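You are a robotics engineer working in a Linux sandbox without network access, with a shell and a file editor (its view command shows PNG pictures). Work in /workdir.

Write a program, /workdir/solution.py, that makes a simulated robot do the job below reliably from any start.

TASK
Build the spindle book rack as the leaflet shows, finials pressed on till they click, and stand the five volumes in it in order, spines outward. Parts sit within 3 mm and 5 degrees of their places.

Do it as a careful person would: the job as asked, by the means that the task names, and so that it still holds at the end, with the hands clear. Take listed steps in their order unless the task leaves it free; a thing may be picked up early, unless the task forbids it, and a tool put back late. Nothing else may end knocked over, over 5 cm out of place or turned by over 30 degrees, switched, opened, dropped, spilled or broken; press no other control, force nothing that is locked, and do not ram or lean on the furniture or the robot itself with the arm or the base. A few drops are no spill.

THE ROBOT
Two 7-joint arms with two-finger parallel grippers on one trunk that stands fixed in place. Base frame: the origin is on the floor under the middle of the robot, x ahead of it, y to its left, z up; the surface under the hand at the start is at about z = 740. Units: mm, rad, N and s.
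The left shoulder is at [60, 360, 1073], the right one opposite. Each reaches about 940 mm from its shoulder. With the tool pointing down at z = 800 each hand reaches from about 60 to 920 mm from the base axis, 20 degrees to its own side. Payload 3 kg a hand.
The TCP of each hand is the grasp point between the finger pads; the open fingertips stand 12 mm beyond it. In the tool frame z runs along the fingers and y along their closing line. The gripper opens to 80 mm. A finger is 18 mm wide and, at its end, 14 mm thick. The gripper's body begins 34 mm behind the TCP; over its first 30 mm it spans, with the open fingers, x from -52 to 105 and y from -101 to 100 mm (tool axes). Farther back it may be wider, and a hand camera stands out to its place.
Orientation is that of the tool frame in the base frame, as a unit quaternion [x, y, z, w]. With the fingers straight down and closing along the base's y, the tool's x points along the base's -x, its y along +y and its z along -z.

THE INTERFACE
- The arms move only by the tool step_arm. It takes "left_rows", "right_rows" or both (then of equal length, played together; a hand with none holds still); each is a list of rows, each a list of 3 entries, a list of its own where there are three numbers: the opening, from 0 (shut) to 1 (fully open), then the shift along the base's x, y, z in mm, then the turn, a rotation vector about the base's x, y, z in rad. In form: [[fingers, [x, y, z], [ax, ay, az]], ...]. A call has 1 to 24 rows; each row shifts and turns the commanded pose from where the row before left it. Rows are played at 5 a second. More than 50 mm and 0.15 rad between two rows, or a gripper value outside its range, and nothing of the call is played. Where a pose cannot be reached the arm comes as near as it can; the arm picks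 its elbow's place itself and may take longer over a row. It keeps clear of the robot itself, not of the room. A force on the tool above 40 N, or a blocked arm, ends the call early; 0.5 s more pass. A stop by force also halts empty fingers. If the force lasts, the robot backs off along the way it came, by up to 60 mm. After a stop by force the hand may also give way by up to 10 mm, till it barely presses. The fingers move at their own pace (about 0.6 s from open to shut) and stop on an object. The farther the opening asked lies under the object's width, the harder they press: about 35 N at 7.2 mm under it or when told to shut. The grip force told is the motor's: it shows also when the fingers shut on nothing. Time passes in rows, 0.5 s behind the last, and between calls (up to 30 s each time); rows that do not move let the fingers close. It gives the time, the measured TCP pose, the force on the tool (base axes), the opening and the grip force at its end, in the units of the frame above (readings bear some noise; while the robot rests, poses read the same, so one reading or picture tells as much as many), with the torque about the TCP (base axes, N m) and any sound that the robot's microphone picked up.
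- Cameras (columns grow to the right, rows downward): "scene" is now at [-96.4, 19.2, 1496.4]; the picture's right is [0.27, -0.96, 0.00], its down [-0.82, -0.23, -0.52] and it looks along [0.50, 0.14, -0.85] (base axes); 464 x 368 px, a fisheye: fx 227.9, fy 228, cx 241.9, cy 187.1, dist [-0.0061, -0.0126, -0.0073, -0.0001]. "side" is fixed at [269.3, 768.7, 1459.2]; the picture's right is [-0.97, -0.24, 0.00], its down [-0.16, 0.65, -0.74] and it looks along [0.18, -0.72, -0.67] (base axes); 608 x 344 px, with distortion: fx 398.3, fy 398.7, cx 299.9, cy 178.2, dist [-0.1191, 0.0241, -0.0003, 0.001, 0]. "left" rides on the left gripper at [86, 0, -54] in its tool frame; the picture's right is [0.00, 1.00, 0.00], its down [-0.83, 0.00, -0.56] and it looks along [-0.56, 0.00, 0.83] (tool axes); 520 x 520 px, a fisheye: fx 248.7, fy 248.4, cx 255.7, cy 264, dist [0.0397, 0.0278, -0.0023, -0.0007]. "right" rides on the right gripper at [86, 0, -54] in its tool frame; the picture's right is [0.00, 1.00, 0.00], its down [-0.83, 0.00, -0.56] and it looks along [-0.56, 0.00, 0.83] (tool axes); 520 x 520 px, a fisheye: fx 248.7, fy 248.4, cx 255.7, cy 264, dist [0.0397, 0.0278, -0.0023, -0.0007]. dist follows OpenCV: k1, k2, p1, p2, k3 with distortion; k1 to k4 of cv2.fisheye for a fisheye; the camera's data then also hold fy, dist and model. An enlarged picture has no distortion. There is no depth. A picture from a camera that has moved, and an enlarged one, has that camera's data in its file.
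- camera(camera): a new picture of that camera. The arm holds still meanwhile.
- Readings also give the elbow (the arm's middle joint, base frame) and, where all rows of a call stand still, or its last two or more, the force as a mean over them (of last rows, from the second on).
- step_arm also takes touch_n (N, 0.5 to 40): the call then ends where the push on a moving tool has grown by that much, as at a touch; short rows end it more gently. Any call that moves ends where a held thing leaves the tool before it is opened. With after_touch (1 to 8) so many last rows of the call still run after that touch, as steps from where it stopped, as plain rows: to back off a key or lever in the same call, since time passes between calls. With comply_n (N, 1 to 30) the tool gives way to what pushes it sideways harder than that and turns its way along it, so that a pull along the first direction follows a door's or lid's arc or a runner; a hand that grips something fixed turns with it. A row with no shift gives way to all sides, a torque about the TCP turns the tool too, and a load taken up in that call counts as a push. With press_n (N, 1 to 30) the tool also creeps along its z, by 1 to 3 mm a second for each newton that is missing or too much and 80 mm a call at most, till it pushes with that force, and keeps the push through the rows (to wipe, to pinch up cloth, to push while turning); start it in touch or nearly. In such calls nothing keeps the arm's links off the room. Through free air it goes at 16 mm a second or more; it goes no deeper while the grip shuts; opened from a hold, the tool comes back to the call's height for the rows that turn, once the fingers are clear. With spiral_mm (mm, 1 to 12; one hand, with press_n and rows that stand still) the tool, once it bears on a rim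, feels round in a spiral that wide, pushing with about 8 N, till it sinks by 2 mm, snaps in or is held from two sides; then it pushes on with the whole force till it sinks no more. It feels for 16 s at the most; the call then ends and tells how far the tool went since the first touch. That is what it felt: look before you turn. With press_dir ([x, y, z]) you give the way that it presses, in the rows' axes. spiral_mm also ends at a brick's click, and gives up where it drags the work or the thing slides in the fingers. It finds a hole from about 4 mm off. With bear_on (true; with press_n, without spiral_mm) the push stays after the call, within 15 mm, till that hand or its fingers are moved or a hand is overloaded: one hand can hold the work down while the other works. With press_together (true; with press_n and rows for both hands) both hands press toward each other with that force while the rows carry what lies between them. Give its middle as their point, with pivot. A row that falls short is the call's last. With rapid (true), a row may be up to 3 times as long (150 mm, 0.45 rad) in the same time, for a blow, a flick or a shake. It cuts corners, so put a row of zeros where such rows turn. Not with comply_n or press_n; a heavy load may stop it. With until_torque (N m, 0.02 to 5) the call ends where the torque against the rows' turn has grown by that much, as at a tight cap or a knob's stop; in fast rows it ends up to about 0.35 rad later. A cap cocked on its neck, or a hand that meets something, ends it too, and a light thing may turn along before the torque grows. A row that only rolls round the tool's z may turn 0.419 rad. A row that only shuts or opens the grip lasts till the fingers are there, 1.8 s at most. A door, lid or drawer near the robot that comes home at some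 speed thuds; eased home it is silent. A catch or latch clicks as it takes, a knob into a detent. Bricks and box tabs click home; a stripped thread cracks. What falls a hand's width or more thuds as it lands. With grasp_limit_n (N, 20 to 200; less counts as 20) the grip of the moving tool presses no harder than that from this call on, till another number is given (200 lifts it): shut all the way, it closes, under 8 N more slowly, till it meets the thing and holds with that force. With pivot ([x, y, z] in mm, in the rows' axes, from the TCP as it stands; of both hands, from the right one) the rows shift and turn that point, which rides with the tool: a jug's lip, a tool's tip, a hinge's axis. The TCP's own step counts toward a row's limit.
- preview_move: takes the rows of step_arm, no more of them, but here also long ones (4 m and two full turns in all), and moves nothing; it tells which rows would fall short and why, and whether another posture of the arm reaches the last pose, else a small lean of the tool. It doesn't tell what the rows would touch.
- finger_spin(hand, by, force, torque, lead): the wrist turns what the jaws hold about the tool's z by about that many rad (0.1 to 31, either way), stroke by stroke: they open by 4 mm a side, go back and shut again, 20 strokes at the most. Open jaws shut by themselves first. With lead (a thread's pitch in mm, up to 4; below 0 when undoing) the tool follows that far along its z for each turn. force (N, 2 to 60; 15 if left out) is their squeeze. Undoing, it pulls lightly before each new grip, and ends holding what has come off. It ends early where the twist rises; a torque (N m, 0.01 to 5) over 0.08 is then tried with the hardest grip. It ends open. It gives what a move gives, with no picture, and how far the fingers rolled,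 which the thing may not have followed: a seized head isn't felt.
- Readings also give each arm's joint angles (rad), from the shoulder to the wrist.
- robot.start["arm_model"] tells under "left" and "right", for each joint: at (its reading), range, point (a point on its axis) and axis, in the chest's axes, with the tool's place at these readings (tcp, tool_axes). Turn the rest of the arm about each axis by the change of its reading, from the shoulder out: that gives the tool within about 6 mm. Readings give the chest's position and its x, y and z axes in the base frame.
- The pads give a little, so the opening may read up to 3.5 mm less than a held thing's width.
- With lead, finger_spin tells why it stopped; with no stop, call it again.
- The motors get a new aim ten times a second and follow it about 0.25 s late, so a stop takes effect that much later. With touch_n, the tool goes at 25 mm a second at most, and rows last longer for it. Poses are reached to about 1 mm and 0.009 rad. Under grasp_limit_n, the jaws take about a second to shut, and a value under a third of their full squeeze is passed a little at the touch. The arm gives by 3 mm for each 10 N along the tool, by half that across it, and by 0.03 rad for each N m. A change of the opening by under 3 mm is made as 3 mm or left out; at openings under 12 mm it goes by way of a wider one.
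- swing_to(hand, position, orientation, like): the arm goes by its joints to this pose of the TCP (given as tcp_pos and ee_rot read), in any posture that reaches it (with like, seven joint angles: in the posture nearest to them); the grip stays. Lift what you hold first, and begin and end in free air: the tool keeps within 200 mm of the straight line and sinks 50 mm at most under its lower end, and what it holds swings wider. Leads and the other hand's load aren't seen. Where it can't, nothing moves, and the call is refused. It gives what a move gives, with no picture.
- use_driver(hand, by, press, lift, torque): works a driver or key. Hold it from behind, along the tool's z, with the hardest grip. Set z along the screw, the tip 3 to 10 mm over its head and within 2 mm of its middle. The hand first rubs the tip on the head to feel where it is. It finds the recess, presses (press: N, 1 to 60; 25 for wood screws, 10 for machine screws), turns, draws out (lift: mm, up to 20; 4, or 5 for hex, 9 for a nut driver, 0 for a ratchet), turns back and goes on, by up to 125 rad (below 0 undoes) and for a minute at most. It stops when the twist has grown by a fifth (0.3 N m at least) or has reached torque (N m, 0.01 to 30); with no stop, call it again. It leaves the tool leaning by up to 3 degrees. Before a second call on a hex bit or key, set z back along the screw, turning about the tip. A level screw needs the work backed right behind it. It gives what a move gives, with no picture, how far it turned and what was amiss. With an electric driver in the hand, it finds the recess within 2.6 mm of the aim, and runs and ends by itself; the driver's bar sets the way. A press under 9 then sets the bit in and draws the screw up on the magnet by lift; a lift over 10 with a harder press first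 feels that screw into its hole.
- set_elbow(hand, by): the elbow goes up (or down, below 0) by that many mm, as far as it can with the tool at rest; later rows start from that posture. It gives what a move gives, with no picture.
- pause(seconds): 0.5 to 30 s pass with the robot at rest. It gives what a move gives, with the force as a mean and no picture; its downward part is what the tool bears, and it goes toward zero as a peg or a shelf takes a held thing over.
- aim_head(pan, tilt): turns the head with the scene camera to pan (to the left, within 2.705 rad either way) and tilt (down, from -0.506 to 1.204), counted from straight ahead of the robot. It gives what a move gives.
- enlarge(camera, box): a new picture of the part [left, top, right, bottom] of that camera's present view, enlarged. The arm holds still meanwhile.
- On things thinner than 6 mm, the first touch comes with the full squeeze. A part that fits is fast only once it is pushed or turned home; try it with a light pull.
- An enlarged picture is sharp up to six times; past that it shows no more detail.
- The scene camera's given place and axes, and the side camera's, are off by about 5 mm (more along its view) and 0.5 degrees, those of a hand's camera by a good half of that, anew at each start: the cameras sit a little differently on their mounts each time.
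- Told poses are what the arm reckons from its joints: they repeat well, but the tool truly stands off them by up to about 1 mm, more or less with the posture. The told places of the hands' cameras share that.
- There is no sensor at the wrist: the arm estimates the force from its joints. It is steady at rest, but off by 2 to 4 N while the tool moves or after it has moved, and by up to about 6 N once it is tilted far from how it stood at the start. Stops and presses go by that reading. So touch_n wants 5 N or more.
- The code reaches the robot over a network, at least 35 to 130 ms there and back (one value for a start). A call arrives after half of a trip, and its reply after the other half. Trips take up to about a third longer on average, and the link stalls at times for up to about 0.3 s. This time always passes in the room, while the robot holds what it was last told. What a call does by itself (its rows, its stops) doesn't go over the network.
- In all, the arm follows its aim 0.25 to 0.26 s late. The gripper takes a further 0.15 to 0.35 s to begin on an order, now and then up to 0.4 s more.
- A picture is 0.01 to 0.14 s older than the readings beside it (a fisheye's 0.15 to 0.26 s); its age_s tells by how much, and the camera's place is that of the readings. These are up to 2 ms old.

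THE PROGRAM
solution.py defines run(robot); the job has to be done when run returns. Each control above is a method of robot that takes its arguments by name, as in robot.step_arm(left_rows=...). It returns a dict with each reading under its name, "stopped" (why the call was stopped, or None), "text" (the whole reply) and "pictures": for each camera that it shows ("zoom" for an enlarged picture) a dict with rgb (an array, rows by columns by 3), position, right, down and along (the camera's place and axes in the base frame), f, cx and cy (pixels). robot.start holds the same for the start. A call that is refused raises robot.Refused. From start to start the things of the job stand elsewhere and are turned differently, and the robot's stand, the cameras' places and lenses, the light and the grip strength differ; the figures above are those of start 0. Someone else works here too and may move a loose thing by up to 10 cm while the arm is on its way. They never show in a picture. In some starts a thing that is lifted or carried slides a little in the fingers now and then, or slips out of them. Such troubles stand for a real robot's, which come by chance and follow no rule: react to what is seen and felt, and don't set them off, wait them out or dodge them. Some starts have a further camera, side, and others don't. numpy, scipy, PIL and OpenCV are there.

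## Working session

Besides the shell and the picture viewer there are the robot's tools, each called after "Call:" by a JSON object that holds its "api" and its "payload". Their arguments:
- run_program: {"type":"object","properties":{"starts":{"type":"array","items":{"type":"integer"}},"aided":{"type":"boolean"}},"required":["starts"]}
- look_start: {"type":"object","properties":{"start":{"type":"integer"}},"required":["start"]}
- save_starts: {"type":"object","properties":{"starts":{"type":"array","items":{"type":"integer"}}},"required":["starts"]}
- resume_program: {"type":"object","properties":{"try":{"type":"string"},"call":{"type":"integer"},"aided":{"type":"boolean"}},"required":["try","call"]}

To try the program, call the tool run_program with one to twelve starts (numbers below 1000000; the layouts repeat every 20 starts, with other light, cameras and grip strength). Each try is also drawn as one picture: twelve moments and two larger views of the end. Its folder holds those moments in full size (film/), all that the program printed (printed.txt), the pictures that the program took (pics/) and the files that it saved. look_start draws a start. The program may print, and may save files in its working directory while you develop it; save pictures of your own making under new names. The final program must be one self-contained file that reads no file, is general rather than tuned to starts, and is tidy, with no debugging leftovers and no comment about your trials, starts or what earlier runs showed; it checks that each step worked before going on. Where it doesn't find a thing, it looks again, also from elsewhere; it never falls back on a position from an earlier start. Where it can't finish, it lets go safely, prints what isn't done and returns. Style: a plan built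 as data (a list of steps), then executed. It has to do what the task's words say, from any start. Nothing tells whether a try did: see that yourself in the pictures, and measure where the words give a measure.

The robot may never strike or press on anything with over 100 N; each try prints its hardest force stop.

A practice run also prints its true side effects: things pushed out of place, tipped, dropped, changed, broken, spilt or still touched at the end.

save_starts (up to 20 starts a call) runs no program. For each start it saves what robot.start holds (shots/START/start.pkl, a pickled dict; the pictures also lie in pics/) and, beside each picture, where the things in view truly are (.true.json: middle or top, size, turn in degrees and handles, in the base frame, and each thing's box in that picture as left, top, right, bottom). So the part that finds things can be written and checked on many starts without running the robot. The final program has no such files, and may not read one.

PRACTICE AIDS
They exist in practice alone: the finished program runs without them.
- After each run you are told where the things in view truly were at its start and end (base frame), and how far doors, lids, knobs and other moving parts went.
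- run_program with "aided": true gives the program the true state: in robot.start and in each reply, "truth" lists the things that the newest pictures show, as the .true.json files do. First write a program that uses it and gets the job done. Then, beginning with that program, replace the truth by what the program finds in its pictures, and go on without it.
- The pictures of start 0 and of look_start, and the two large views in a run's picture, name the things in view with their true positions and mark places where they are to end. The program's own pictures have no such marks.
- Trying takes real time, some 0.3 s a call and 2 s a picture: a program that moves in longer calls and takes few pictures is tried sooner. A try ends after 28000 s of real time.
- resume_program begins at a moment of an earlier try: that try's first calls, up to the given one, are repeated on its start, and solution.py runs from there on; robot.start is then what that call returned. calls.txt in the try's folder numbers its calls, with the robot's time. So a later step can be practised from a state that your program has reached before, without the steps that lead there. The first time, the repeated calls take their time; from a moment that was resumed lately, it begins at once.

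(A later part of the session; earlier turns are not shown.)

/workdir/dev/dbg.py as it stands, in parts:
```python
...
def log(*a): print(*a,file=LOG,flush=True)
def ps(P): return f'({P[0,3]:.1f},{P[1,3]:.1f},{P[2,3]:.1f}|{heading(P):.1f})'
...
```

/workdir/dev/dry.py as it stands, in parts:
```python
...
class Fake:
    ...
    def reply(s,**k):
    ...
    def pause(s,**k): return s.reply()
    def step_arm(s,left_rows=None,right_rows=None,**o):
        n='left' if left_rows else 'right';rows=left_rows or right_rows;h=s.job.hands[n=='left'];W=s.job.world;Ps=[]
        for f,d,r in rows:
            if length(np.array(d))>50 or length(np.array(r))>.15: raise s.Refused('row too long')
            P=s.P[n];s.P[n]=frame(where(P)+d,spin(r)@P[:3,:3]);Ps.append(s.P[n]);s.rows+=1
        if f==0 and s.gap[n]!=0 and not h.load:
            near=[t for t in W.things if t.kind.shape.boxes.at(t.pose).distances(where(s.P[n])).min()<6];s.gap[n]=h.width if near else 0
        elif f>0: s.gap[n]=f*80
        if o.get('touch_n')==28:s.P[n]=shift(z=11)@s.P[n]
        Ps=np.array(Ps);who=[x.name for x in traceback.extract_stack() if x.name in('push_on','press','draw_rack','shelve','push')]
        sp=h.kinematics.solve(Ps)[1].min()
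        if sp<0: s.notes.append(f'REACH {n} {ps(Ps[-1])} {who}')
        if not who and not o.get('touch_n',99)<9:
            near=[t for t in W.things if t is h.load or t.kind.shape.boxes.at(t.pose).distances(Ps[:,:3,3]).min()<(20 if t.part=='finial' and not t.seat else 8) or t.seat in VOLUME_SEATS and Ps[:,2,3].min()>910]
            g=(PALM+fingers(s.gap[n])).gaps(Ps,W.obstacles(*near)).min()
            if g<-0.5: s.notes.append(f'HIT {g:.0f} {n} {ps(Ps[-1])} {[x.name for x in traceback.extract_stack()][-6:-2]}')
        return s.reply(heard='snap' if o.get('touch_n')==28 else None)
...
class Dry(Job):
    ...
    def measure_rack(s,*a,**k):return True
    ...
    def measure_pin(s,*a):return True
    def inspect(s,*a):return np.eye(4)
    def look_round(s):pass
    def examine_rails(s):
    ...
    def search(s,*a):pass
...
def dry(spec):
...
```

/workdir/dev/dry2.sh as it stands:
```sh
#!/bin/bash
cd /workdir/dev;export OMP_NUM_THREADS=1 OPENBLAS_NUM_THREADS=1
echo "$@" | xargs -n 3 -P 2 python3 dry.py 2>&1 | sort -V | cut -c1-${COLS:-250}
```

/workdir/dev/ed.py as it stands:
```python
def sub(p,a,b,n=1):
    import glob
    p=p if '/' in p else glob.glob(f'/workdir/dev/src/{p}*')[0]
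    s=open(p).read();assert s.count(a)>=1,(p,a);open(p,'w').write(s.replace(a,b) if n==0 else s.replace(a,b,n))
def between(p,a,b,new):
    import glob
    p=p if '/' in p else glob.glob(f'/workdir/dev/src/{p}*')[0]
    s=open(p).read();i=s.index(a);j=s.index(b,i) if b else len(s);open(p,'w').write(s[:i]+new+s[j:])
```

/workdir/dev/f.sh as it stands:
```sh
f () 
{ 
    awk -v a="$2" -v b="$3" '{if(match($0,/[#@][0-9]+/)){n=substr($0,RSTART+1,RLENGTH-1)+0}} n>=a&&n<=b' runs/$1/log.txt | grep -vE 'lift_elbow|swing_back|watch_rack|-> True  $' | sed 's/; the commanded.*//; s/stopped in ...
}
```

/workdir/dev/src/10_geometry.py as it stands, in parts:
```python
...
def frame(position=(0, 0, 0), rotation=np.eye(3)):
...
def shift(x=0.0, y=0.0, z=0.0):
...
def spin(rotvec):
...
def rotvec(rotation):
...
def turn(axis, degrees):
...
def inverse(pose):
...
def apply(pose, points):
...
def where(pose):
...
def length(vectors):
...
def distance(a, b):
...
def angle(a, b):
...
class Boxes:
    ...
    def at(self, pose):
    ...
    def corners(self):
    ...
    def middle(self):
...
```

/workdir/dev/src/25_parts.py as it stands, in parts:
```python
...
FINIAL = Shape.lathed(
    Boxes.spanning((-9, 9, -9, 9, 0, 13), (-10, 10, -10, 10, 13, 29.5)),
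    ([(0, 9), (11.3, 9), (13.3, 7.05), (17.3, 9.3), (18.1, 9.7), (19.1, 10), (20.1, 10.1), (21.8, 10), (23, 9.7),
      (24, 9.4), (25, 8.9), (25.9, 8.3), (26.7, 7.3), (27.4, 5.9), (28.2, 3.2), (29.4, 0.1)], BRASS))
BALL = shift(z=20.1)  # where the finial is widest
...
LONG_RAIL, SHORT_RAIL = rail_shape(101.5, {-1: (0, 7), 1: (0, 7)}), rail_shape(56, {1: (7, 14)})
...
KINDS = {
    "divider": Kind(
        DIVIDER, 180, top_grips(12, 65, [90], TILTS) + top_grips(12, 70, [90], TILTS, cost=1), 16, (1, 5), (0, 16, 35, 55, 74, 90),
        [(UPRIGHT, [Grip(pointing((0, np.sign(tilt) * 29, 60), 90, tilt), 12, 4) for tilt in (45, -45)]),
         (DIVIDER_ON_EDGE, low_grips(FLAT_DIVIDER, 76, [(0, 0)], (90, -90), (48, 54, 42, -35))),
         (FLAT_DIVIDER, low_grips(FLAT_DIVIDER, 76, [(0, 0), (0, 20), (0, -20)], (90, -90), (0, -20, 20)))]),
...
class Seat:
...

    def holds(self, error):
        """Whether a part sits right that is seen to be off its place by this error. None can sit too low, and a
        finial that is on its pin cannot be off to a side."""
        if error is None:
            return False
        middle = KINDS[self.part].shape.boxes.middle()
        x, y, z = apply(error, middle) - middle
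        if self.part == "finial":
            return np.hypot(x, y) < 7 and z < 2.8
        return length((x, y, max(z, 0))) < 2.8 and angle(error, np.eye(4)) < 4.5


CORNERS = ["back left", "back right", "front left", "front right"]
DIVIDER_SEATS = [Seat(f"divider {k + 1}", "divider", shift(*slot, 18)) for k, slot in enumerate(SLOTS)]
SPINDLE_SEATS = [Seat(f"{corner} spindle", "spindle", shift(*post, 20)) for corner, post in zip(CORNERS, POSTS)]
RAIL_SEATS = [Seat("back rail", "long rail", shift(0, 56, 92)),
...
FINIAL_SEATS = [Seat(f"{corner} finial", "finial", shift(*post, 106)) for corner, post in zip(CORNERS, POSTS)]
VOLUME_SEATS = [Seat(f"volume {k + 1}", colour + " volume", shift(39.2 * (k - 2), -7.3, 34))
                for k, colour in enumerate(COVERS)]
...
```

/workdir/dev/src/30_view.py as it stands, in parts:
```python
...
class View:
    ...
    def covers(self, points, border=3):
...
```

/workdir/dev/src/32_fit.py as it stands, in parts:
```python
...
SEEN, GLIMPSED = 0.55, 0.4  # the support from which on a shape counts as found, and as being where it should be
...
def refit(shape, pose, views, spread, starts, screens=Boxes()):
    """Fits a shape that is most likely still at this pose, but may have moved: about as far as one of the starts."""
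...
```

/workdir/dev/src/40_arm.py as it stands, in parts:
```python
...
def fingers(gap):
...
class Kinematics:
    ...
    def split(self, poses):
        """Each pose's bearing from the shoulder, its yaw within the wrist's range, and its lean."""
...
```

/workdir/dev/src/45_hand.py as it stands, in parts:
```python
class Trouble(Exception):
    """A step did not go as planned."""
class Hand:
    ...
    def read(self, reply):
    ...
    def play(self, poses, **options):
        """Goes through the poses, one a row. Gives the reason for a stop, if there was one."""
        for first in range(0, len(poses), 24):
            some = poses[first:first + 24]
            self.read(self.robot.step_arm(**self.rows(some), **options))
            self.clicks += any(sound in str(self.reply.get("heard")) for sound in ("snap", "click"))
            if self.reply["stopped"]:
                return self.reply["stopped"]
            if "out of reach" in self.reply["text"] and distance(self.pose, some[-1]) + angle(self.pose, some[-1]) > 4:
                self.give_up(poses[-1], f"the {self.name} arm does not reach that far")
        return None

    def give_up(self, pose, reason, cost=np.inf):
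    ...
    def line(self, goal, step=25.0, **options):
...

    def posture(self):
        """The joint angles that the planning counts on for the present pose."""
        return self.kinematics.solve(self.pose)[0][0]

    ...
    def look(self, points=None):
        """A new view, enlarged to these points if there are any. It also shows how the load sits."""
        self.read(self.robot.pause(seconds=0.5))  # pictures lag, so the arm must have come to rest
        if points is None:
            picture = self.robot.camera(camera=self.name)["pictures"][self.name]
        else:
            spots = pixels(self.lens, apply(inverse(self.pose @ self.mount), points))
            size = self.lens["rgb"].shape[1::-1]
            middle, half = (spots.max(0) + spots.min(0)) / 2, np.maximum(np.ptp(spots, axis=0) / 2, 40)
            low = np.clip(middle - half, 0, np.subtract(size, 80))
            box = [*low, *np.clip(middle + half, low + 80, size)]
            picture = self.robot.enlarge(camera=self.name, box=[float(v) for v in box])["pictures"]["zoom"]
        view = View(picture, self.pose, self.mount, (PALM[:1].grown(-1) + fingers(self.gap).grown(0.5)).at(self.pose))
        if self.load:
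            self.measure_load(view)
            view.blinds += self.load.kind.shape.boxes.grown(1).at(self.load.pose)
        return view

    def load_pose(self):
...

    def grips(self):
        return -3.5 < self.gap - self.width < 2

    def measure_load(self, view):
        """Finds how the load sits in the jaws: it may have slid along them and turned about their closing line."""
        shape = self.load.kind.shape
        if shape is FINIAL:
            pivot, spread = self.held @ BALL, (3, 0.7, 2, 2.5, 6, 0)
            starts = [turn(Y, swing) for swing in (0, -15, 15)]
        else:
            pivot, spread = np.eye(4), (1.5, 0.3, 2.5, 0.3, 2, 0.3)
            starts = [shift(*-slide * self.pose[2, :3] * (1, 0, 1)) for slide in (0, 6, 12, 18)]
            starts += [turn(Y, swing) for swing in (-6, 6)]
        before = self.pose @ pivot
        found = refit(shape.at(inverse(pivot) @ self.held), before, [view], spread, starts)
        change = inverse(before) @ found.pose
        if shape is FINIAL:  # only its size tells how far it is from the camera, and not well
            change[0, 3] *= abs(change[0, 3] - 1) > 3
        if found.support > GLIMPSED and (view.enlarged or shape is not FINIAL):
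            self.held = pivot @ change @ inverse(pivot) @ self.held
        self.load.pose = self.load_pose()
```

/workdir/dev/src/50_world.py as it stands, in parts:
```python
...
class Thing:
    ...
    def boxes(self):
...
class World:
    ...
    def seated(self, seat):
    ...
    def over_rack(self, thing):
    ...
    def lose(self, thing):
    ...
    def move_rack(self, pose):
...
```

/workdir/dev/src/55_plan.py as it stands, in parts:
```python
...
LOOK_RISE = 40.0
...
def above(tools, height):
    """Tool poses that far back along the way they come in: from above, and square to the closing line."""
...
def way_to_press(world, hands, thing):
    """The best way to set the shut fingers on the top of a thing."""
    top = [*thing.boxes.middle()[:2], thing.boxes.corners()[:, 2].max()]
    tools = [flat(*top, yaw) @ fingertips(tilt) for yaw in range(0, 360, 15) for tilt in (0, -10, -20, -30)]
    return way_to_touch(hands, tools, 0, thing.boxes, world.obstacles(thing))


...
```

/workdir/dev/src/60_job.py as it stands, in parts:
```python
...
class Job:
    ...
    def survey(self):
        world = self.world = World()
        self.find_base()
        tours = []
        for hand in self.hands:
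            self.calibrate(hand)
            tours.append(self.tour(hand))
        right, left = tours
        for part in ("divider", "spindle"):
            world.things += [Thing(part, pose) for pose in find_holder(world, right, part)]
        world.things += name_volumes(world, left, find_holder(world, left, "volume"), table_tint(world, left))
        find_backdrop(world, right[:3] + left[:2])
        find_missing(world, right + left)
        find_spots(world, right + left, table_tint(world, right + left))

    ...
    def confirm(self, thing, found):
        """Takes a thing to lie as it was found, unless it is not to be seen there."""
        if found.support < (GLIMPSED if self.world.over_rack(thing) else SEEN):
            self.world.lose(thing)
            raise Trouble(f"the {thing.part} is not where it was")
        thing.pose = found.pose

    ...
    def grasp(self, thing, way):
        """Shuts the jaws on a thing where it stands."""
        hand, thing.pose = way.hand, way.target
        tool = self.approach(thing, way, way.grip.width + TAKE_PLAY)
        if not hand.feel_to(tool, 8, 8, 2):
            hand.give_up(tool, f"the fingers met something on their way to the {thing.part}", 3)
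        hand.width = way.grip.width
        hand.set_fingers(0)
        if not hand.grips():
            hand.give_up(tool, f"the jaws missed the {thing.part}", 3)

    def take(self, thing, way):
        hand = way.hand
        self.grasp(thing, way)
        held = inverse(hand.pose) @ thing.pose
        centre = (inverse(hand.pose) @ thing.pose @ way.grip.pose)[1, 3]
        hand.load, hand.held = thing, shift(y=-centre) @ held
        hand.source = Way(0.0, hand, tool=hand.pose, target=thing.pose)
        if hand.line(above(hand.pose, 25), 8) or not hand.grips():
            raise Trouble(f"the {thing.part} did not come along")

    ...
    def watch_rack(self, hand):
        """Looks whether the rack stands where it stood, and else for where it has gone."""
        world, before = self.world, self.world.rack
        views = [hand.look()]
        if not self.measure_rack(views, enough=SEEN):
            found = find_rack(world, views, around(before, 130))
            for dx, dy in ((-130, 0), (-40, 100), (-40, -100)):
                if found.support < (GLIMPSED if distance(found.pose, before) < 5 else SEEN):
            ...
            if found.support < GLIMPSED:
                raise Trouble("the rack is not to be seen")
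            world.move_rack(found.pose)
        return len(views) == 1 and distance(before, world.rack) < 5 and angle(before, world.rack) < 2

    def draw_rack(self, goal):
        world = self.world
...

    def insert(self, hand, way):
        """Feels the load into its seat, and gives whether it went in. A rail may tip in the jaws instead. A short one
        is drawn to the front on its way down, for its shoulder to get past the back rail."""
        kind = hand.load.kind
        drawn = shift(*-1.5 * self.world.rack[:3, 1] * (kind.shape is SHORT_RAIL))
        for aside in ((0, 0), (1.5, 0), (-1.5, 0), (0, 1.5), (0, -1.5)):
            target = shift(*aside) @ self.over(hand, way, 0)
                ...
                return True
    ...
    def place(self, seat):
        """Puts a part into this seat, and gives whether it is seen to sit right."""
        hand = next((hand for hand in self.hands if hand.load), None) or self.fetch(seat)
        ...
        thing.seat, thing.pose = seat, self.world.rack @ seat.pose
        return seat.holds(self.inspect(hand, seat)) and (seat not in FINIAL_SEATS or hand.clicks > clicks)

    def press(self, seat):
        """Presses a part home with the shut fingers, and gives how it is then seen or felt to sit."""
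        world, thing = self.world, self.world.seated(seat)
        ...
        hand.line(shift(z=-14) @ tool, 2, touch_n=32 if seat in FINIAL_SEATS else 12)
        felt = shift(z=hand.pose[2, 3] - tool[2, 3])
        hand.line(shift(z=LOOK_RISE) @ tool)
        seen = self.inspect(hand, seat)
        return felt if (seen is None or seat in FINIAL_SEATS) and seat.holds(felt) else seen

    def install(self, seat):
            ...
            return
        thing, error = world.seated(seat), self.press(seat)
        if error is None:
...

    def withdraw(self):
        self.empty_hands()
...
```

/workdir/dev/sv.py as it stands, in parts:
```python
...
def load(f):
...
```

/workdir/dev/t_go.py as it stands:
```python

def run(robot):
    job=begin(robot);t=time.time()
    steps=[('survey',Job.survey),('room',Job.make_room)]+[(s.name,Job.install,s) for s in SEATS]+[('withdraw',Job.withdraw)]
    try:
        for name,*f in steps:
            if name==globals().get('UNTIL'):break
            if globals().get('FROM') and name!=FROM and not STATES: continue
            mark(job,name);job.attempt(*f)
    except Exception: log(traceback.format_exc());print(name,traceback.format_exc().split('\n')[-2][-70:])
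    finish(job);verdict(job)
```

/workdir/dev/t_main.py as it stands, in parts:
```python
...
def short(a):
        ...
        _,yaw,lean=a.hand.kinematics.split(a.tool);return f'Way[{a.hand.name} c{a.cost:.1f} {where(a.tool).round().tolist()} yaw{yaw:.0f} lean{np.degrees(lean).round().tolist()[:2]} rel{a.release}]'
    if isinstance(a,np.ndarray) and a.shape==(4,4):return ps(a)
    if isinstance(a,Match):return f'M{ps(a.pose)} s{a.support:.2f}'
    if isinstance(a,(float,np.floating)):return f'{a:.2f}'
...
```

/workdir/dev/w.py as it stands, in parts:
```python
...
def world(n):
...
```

View /workdir/tmp/o.png

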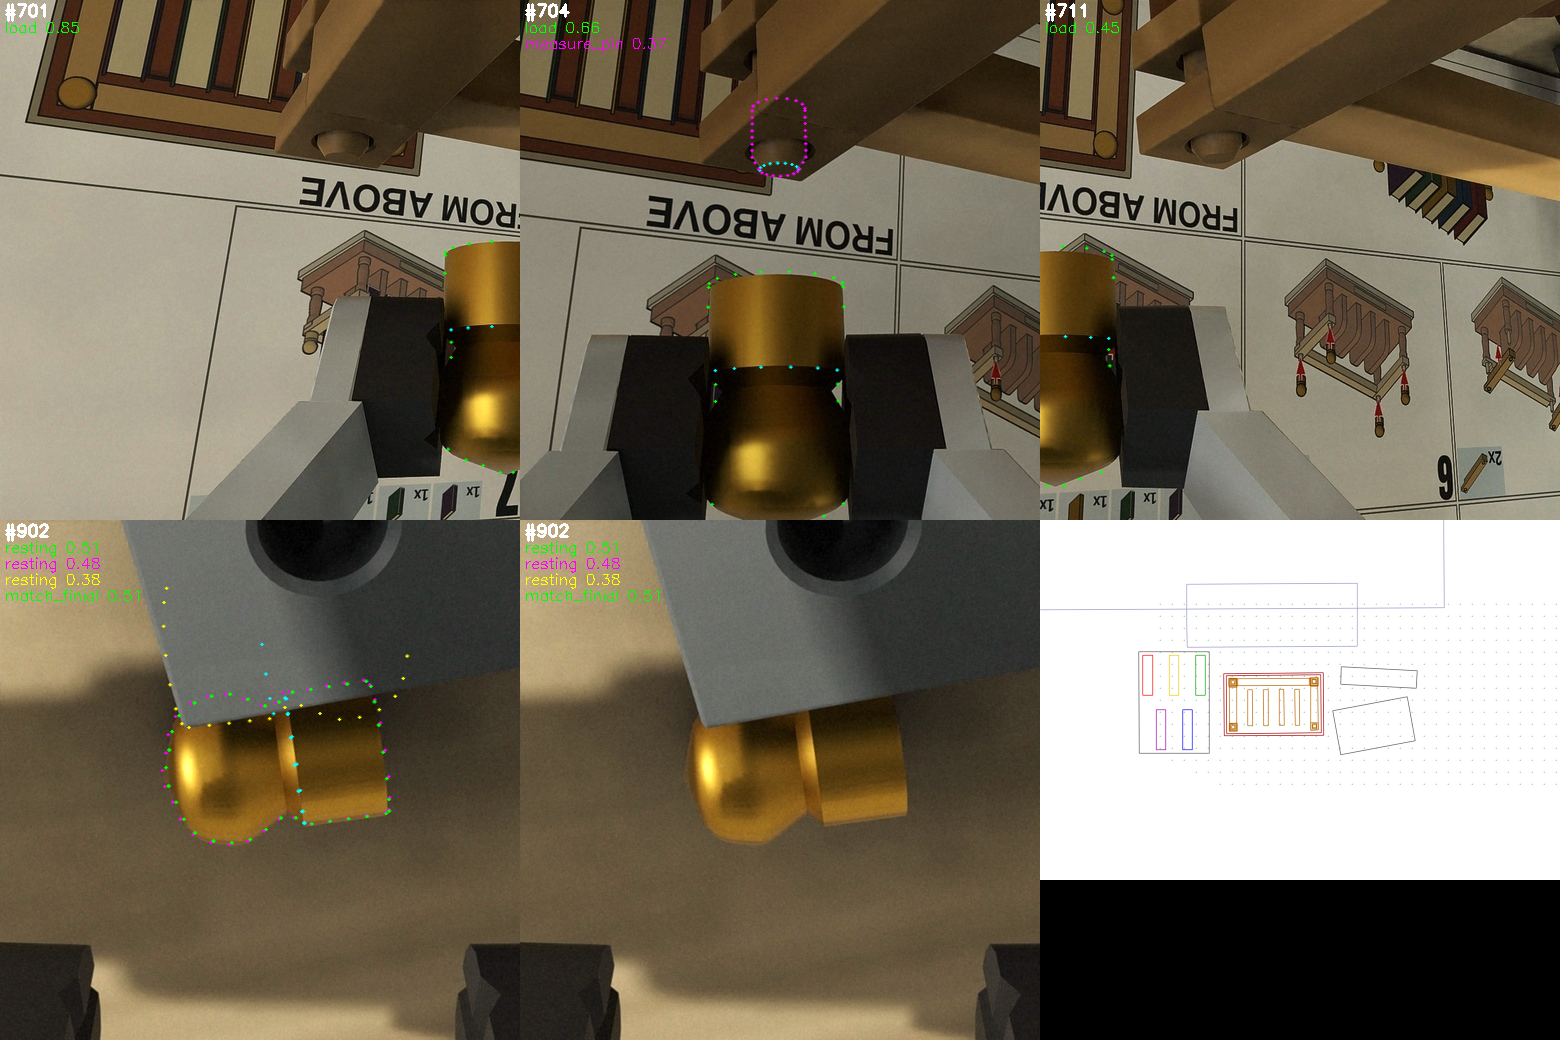

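```bash
cd /workdir; cat > dev/books.py <<'E'
import glob,re,sys,numpy as np
np.set_printoptions(precision=2,suppress=True,linewidth=150)
rows=[]
for f in sorted(sum((glob.glob(f'/workdir/runs/{a}*/log.txt') for a in sys.argv[1:]),[])):
    B={};k=None
    for l in open(f):
        m=re.match(r'#\d+ install volume (\d)',l)
        if m:k=int(m[1])
        if k and ' grasp ' in l:B[k]=dict(d=[],hand='left' in l,way=re.search(r'yaw\S+ lean\S+ \S+',l)[0])
        m=re.search(r'(load|inspect|re_rack) @\d+ s\S+ d\[(\S+), (\S+), (\S+)\] r\[(\S+), (\S+), (\S+)\](?: T\[(\S+), (\S+), (\S+)\])?',l)
        if m and k in B:
            v=[float(x) if x else np.nan for x in m.groups()[1:]]
            if m[1]=='load':B[k]['d'].append(v)
            elif m[1]=='inspect':B[k]['i']=v
            elif 'i' not in B[k] and 'sh' not in B[k]:B[k]['r']=v
        if k in B and ' shelve ' in l:B[k]['sh']=re.search(r'yaw\S+ lean\S+ \S+',l)[0]
        m=re.match(r'FINAL volume (\d) \[(\S+), (\S+), (\S+)\]',l)
        if m and int(m[1]) in B and abs(float(m[2]))<9:
            b=B[int(m[1])];d=np.array(b['d'])
            rows.append([int(m[1]),b['hand'],float(m[2]),float(m[3]),d[:,1].sum(),d[0,1],d[:,2].sum(),d[:,3].sum(),d[-1,6],b['r'][6],b['i'][0],b['i'][1]])
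            if '-v' in sys.argv and np.hypot(*rows[-1][2:4])>2:print(f.split('/')[-2][-3:],np.array(rows[-1]),b['sh'])
a=np.array(rows);print('k hand Fx Fy sumdy dy0 sumdz sumrx Tload Track ix iy',len(a));print('mean',a.mean(0));print('sd  ',a.std(0));print('corr Fy',np.corrcoef(a.T)[3]);print('corr Fx',np.corrcoef(a.T)[2])
for k in range(1,5):print(k,a[a[:,0]==k][:,2:4].mean(0),a[a[:,0]==k][:,2:4].std(0))
print('sd Fy+sumdy',(a[:,3]+a[:,4]).std(),(a[:,3]+a[:,4]).mean(),'Fy-iy',(a[:,3]-a[:,11]).std(),(a[:,3]-a[:,11]).mean(),'Fx-ix',(a[:,2]-a[:,10]).std(),(a[:,2]-a[:,10]).mean())
E
dev/py dev/books.py 049 -v
```

```text
200 [  1.    1.   -0.6  -2.    1.4   1.3 -13.    0.3  -2.2   0.6  -2.4  -2.4] yaw0 lean[-0.0, -0.0]
200 [ 2.   1.  -1.8  1.  -0.7 -1.4  0.  -0.2  0.3  0.1 -0.5  0.5] yaw0 lean[0.0, 15.0]
211 [ 1.   1.   0.  -2.9  1.1  1.1 -0.3  0.3 -2.4  0.8  0.  -2.6] yaw-5 lean[-0.0, 0.0]
242 [ 1.   1.  -1.6 -2.   1.9 -1.8 -1.5  0.2 -1.5  0.7 -0.7 -1.9] yaw-0 lean[-0.0, 0.0]
246 [ 1.   1.  -2.5  0.6  2.   1.3 -0.7  0.4 -1.6 -0.7 -0.6  2.2] yaw-1 lean[0.0, -0.0]
246 [ 3.   1.  -1.9  1.  -1.6  1.  -1.2 -0.9  0.2  0.   1.2  0.2] yaw-1 lean[0.0, 0.0]
247 [ 2.   0.  -0.7  2.3 -0.9 -1.4  0.4 -0.4  0.6 -0.8 -0.8  1. ] yaw-1 lean[-0.0, 0.0]
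253 [ 1.   1.  -0.6 -2.   1.9  1.6 -0.6  0.4 -1.7  0.  -1.5 -2.1] yaw0 lean[0.0, -0.0]
259 [ 2.   0.  -2.8  1.  -1.  -1.5  0.1 -0.4  0.5  0.8 -2.2  0.8] yaw-0 lean[0.0, 0.0]
k hand Fx Fy sumdy dy0 sumdz sumrx Tload Track ix iy 38
mean [ 2.45  0.95 -0.34  0.04  0.2   0.08 -0.82 -0.04 -0.63  0.   -0.49 -0.13]
sd   [1.12 0.22 1.   1.17 1.23 1.24 3.24 0.37 1.08 0.51 0.82 1.13]
corr Fy [ 0.36 -0.32  0.01  1.   -0.68 -0.41  0.19 -0.6   0.74 -0.36  0.2   0.74]
corr Fx [ 0.46  0.33  1.    0.01 -0.19  0.1   0.13 -0.07  0.02  0.02  0.15 -0.06]
1 [-0.98 -1.23] [0.79 1.05]
2 [-0.71  1.07] [0.89 0.48]
3 [0.4  0.02] [0.98 0.83]
4 [0.02 0.32] [0.62 0.73]
sd Fy+sumdy 0.968892905642248 0.24210526315789477 Fy-iy 0.8231122951429607 0.16578947368421057 Fx-ix 1.1940062686305652 0.14736842105263154
```

```bash
cd /workdir; cp -r dev/src tmp/src_bak5; dev/py - <<'E'
from ed import *
# 1 drops are noticed in every move
sub('45','''            if self.reply["stopped"]:
                return self.reply["stopped"]
''','''            if self.load and not self.grips():
                raise Trouble(f"the {self.load.part} slipped out of the jaws")
            if self.reply["stopped"]:
                return self.reply["stopped"]
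''')
sub('45','''        self.read(self.robot.pause(seconds=0.5))  # pictures lag, so the arm must have come to rest
''','''        self.settle()  # pictures lag
''')
sub('45','''    def posture(self):''','''    def settle(self):
        self.read(self.robot.pause(seconds=0.5))

    def posture(self):''')
sub('60','''        for hand in self.hands:
            if hand.load and not hand.grips():''','''        for hand in self.hands:
            hand.settle()
            if hand.load and not hand.grips():''')
# 2 held
sub('60','''        held = inverse(hand.pose) @ thing.pose
        centre = (inverse(hand.pose) @ thing.pose @ way.grip.pose)[1, 3]
        hand.load, hand.held = thing, shift(y=-centre) @ held
''','''        x, _, z = where(inverse(hand.pose) @ thing.pose @ way.grip.pose)
        swing = np.degrees(rotvec((inverse(hand.pose) @ thing.pose @ way.grip.pose)[:3, :3])[1])
        hand.load, hand.held = thing, shift(x, 0, z) @ turn(Y, swing) @ inverse(way.grip.pose)
''')
sub('60','''        x, _, z = where(inverse(hand.pose) @ thing.pose @ way.grip.pose)
        swing = np.degrees(rotvec((inverse(hand.pose) @ thing.pose @ way.grip.pose)[:3, :3])[1])
        hand.load, hand.held = thing, shift(x, 0, z) @ turn(Y, swing) @ inverse(way.grip.pose)
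''','''        miss = inverse(hand.pose) @ thing.pose @ way.grip.pose  # the jaws leave only the part of it that lies along them
        miss = frame(where(miss) * (1, 0, 1), spin(rotvec(miss[:3, :3]) * Y))
        hand.load, hand.held = thing, miss @ inverse(way.grip.pose)
''')
sub('60','''        if hand.line(above(hand.pose, 25), 8) or not hand.grips():
''','''        if hand.line(above(hand.pose, 25), 8):
''')
# 3 load
between('45','    def measure_load(self, view):',None,'''    def measure_load(self, view):
        """Finds how the load sits in the jaws: it may have slid along them and turned about their closing line."""
        if self.load.kind.shape is FINIAL:
            self.measure_finial(view)
        else:
            self.measure_part(view)
        self.load.pose = self.load_pose()

    def measure_finial(self, view):
        ball = self.load_pose() @ BALL
        if view.enlarged and view.covers(apply(ball, [(0, -9, -9), (0, 9, -9)])).all():
            found = refit(FINIAL.at(inverse(BALL)), ball, [view], (3, 0.7, 2, 2.5, 6, 0),
                          [turn(Y, swing) for swing in (0, -15, 15)])
            change = inverse(ball) @ found.pose
            change[0, 3] *= abs(change[0, 3] - 1) > 3  # only its size tells how far it is from the camera, and not well
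            if found.support > SEEN:
                self.held = self.held @ BALL @ change @ inverse(BALL)

    def measure_part(self, view):
        starts = [shift(*-slide * self.pose[2, :3] * (1, 0, 1)) for slide in (0, 6, 12, 18)]
        found = refit(self.load.kind.shape.at(self.held), self.pose, [view], (1.5, 0.3, 2.5, 0, 2, 0),
                      starts + [turn(Y, swing) for swing in (-6, 6)])
        pose = found.pose @ self.held
        slide = where(pose) - where(self.load_pose())
        if "volume" in self.load.part and length(slide[:2]) < 3.5:  # it was seen better before it was taken
            pose = shift(z=slide[2]) @ self.load_pose()
        if found.support > GLIMPSED and abs(apply(inverse(self.pose), where(found.pose))[1]) < 1.5:
            self.held = inverse(self.pose) @ pose


''')
# 4 confirm / miss
sub('60','''        if found.support < (GLIMPSED if self.world.over_rack(thing) else SEEN):
''','''        unmoved = distance(found.pose, thing.pose) < 2.5
        if found.support < (GLIMPSED if unmoved or self.world.over_rack(thing) else SEEN):
''')
sub('60','''        if not hand.grips():
            hand.give_up(tool, f"the jaws missed''','''        if not hand.grips():
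            self.world.lose(thing)
            hand.give_up(tool, f"the jaws missed''')
# 5 draw
sub('60','''    def insert(self, hand, way):
        """Feels the load into its seat, and gives whether it went in. A rail may tip in the jaws instead. A short one
        is drawn to the front on its way down, for its shoulder to get past the back rail."""
        kind = hand.load.kind
        drawn = shift(*-1.5 * self.world.rack[:3, 1] * (kind.shape is SHORT_RAIL))
''','''    def insert(self, hand, way):
        """Feels the load into its seat, and gives whether it went in. A rail may tip in the jaws instead. A short one
        is drawn outward and to the front on its way down, for the shoulders of the lap joint to pass each other."""
        kind, outward = hand.load.kind, np.sign(way.target[0, 3])
        drawn = shift(*self.world.rack[:3, :2] @ (2 * outward, -2.3) * (kind.shape is SHORT_RAIL))
''')
# 6 feel
sub('55','''    """The best way to set the shut fingers on the top of a thing."""
    top = [*thing.boxes.middle()[:2], thing.boxes.corners()[:, 2].max()]
''','''    """The best way to set the shut fingers on the top of a thing; on a short rail, toward its lap."""
    top = [*apply(thing.pose, 28 * X * (thing.kind.shape is SHORT_RAIL))[:2], thing.boxes.corners()[:, 2].max()]
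''')
sub('60','''        return seat.holds(self.inspect(hand, seat)) and (seat not in FINIAL_SEATS or hand.clicks > clicks)
''','''        plain = hand.clicks > clicks if seat in FINIAL_SEATS else seat.part != "short rail"
        return plain and seat.holds(self.inspect(hand, seat))
''')
sub('60','''"""Puts a part into this seat, and gives whether it is seen to sit right."""''','''"""Puts a part into this seat, and gives whether it plainly sits right. A lap joint hides that from view."""''')
sub('60','''"""Presses a part home with the shut fingers, and gives how it is then seen or felt to sit."""''','''"""Presses a part home with the shut fingers. Gives how much too high it is felt to sit, and how it is seen."""''')
sub('60','''        felt = shift(z=hand.pose[2, 3] - tool[2, 3])
        hand.line(shift(z=LOOK_RISE) @ tool)
        seen = self.inspect(hand, seat)
        return felt if (seen is None or seat in FINIAL_SEATS) and seat.holds(felt) else seen
''','''        felt = hand.pose[2, 3] - tool[2, 3]
        hand.line(shift(z=LOOK_RISE) @ tool)
        return felt, self.inspect(hand, seat)
''')
between('60','        thing, error = world.seated(seat), self.press(seat)','    def withdraw','''        thing, (felt, seen) = world.seated(seat), self.press(seat)
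        if -6 < felt < 2.8 and (seat not in VOLUME_SEATS or seen is None or seat.holds(seen)):
            return
        if felt <= -6 or seen is None:
            world.lose(thing)
            raise Trouble(f"the {seat.name} is not in its place")
        if seat not in FINIAL_SEATS or length(seen[:2, 3]) > 7:  # pulling at a finial on its pin would wreck the rack
            thing.seat, thing.pose = None, thing.pose @ seen
            thing.examined = seat.part == "short rail" and felt < 8
        raise Trouble(f"the {seat.name} does not sit right")

''')
sub('25','''        return length((x, y, max(z, 0))) < 2.8 and''','''        return length((x, y, max(z, 0))) < 2.5 and''')
sub('/workdir/dev/t_main.py',"    if isinstance(a,np.ndarray) and a.shape==(4,4):return ps(a)\n","    if isinstance(a,np.ndarray) and a.shape==(4,4):return ps(a)\n")
E
grep -n "def distance" -A8 dev/src/10*; grep -n "def spin" -A6 dev/src/10*;  grep -n "def apply" -A4 dev/src/10*; grep -n "examined" dev/src/*
```

```text
77:def distance(a, b):
78-    return float(length(where(a) - where(b)))
79-
80-
81-def angle(a, b):
82-    return float(np.degrees(length(rotvec(a[:3, :3].T @ b[:3, :3]))))
83-
84-
85-DOWN = turn(Y, 180)
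--
133:    def distances(self, points):
134-        """From each point to each box."""
135-        return length(np.maximum(np.abs(self.local(points)) - self.halves, 0))
136-
137-    def hide(self, points, eye):
138-        """Which of the points lie behind a box, seen from eye."""
139-        start = self.local(eye)
140-        ray = self.local(points) - start
141-        ray[np.abs(ray) < 1e-9] = 1e-9
28:def spin(rotvec):
29-    return Rotation.from_rotvec(rotvec).as_matrix()
30-
31-
32-def rotvec(rotation):
33-    return Rotation.from_matrix(rotation).as_rotvec()
34-
53:def apply(pose, points):
54-    return np.asarray(points, float) @ pose[:3, :3].T + pose[:3, 3]
55-
56-
57-def where(pose):
dev/src/50_world.py:9:    examined: bool = False  # whether it is known which way round it lies
dev/src/60_job.py:128:            if not thing.examined:
dev/src/60_job.py:131:                thing.examined = True
dev/src/60_job.py:541:            thing.examined = seat.part == "short rail" and felt < 8
```

```bash
cd /workdir; dev/py - <<'E'
from ed import *
sub('60','''            thing.seat, thing.pose = None, thing.pose @ seen
            thing.examined = seat.part == "short rail" and felt < 8
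''','''            thing.seat, thing.pose, thing.examined = None, thing.pose @ seen, False
''')
sub('45','if self.load and not self.grips():','if self.dropped():')
sub('60','if hand.load and not hand.grips():','if hand.dropped():')
sub('45','''    def grips(self):
        return -3.5 < self.gap - self.width < 2
''','''    def dropped(self):
        return self.load and self.gap < self.width / 2
''')
sub('60','        if not hand.grips():\n','        if not -3.5 < hand.gap - hand.width < 2:\n')
E
grep -n "grips()" dev/src/* dev/*.py | cut -c1-120; . dev/f.sh; f 049_start253 556 600 | grep -v re_rack | head -14;  f 049_start257 601 640 | grep -v re_rack | head -14; f 049_start242 1000 1075 | grep -v re_rack | head -40
```

```text
  inspect @556 s0.70 d[-0.7,-0.5,-0.0] r[0.0,-0.0,0.0] T[-0.2,-0.2,0.0] y-0 t0
  -> (-0.7,-0.5,-0.0|0.0)  
#556 install right rail
 #556 grasp short rail(530.6,-399.6,739.7|0.3) Way[right c3.1 [531.0,-400.0,754.0] yaw0 lean[0.0,0.0] rel0.0]
  resting @565 s0.06 d[0.8,4.4,-0.1] r[0.0,0.0,-0.6]
  !! the short rail is not where it was
 !! the short rail is not where it was
#565 recover 0
 #565 search short rail(530.6,-399.6,739.7|0.3) 110
  #582 find_fallen (.,.)
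   -> M(551.7,-352.4,738.5|0.8) s0.81t2 M(552.9,-354.2,754.8|178.9) s0.50t17 M(555.4,-356.2,769.5|5.2) s0.46t35  (7s)
  search @599 s0.74 d[-0.7,0.7,2.0] r[-0.7,0.3,0.0]
#599 install right rail
  inspect @601 s0.71 d[-0.5,0.1,-1.1] r[0.0,-0.2,-0.1] T[0.8,0.1,1.0] y-0 t0
  -> (-0.5,0.1,-1.1|-0.1)  
#601 install right rail
 #601 grasp short rail(433.3,140.8,739.6|98.2) Way[right c3.7 [433.0,141.0,754.0] yaw98 lean[0.0,0.0] rel0.0]
  resting @611 s0.04 d[-1.6,1.5,-0.0] r[0.0,0.0,2.0]
  !! the short rail is not where it was
 !! the short rail is not where it was
#611 recover 0
 #611 search short rail(433.3,140.8,739.6|98.2) 110
  #632 find_fallen (.,.)
   -> M(509.1,110.9,739.4|71.6) s0.90t3 M(504.1,111.3,756.9|66.4) s0.56t19 M(512.9,122.5,739.9|70.8) s0.53t4  (7s)
 #1000 bring left volume 1
   load @1005 s0.74 d[0.4,1.6,-0.2] r[0.4,-0.1,0.1] T[-1.7,-0.1,-0.3] y0 t0
  -> Way[left c1.8 [690.0,213.0,910.0] yaw1 lean[0.0,-0.0] rel1]  
 #1005 aim left volume 1 Way[left c1.8 [690.0,213.0,910.0] yaw1 lean[0.0,-0.0] rel1]
  load @1010 s0.75 d[-0.5,0.6,-0.4] r[-0.0,0.1,0.0] T[-1.8,0.1,0.5] y0 t1
  load @1013 s0.74 d[0.0,0.0,-0.0] r[0.0,-0.0,0.0] T[-1.8,-0.0,0.7] y0 t1
 #1013 shelve left Way[left c1.8 [690.0,213.0,910.0] yaw1 lean[0.0,-0.0] rel1]
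  -> True F[0.1,-0.5,1.6] gap23.9 
 #1019 inspect left volume 1
  inspect @1021 s0.76 d[-2.2,-3.1,0.2] r[-0.0,0.0,-0.0] T[-3.0,1.4,0.3] y0 t0
  -> (-2.2,-3.1,0.2|-0.0)  
 #1021 press volume 1
   nd_rack @1025 s0.50 d[-0.2,-0.0,-1.0] r[0.0,0.0,-0.4]
  #1025 inspect left volume 1
   inspect @1027 s0.87 d[-0.9,-3.1,0.5] r[0.1,-0.4,0.2] T[-3.4,0.9,0.6] y0 t0
   -> (-0.9,-3.1,0.5|0.2)  
   #1029 step_arm {'touch_n': 12} STOP row 15 (left hand): the force on the tool changed by as much as was asked
  #1030 inspect left volume 1
   inspect @1032 s0.86 d[-0.7,-2.8,0.4] r[0.2,-0.6,0.0] T[-3.0,1.2,0.5] y0 t0
   -> (-0.7,-2.8,0.4|0.0)  
  -> (-0.7,-2.8,0.4|0.0)  
 !! the volume 1 does not sit right
#1032 recover 0
#1033 install volume 1
 #1033 grasp red volume(688.2,214.5,773.9|-90.0) Way[left c3.5 [688.0,216.0,910.0] yaw-0 lean[-1.0,-0.0] rel0.0]
  resting @1037 s0.81 d[0.1,-0.1,0.9] r[-0.0,-0.0,-0.2]
  -> None gap23.8 
 #1041 bring left volume 1
   load @1045 s0.71 d[0.8,-1.8,-0.7] r[-0.8,-0.3,-0.0] T[1.0,0.7,0.1] y0 t0
  -> Way[left c1.8 [691.0,214.0,911.0] yaw-0 lean[-0.0,0.0] rel1]  
 #1045 aim left volume 1 Way[left c1.8 [691.0,214.0,911.0] yaw-0 lean[-0.0,0.0] rel1]
  load @1050 s0.76 d[-1.0,3.8,-0.8] r[1.0,0.3,-0.1] T[-1.9,-0.3,0.8] y1 t1
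  load @1053 s0.75 d[-0.4,-0.1,-0.0] r[-0.0,0.2,0.1] T[-1.5,0.0,1.3] y-0 t1
 #1053 shelve left Way[left c1.8 [691.0,214.0,911.0] yaw-0 lean[-0.0,0.0] rel1]
  -> True F[-0.9,-0.2,1.3] gap23.8 
 #1059 inspect left volume 1
  inspect @1061 s0.76 d[-2.4,-2.0,0.1] r[0.0,0.1,0.1] T[-2.0,1.2,0.4] y0 t0
  -> (-2.4,-2.0,0.1|0.1)  
 #1061 press volume 1
   nd_rack @1065 s0.49 d[0.5,1.7,-1.3] r[0.0,0.0,-2.1]
```

```bash
cd /workdir; dev/py - <<'E'
from ed import *
between('25','    def holds(self, error):','CORNERS = ','''    def holds(self, error):
        """Whether a part sits right that is seen to be off its place by this error. None can sit too low, a finial on
        its pin cannot be off to a side, and a volume in its bay hardly can."""
        if error is None:
            return False
        middle = KINDS[self.part].shape.boxes.middle()
        x, y, z = apply(error, middle) - middle
        if self.part == "finial":
            return np.hypot(x, y) < 7 and z < 2.8
        if "volume" in self.part:
            x, y = 0.6 * x, 1.15 * y
        return length((x, y, max(z, 0))) < 2.8 and angle(error, np.eye(4)) < 4.5


''')
sub('60','''                raise Trouble("the rack is not to be seen")
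            world.move_rack(found.pose)
''','''                raise Trouble("the rack is not to be seen")
            if distance(found.pose, before) + angle(found.pose, before) > 6:
                world.move_rack(found.pose)
            self.measure_rack(views)
''')
sub('/workdir/dev/dry.py',"    def inspect(s,*a):return np.eye(4)\n","    def inspect(s,*a):return np.eye(4)\n")
sub('/workdir/dev/dry.py',"        if o.get('touch_n')==28:s.P[n]=shift(z=11)@s.P[n]\n","        if o.get('touch_n')==28:s.P[n]=shift(z=11)@s.P[n]\n        if o.get('touch_n') in(12,32) and s.gap[n]==0:s.P[n]=shift(z=14)@s.P[n]\n")
E
dev/dry2.sh 0 049_start258 7 g3; dev/build.sh dev/dbg.py dev/t_main.py dev/t_go.py
```

```text
0 ok 33s drawn 21 ~long  ~finia ~finia ~finia
7 ok 31s drawn 21 ~long  ~finia ~finia
049_start258 ok 32s drawn 11 ~long 
g3 FAIL fit right rail: the short rail cannot be got at 22s drawn 0 ~short trouble: the short rail cannot be got at
2375 solution.py
```

```bash
cd /workdir; cp tmp/dry_g3.png tmp/o.png
```

```text
(no output)
```

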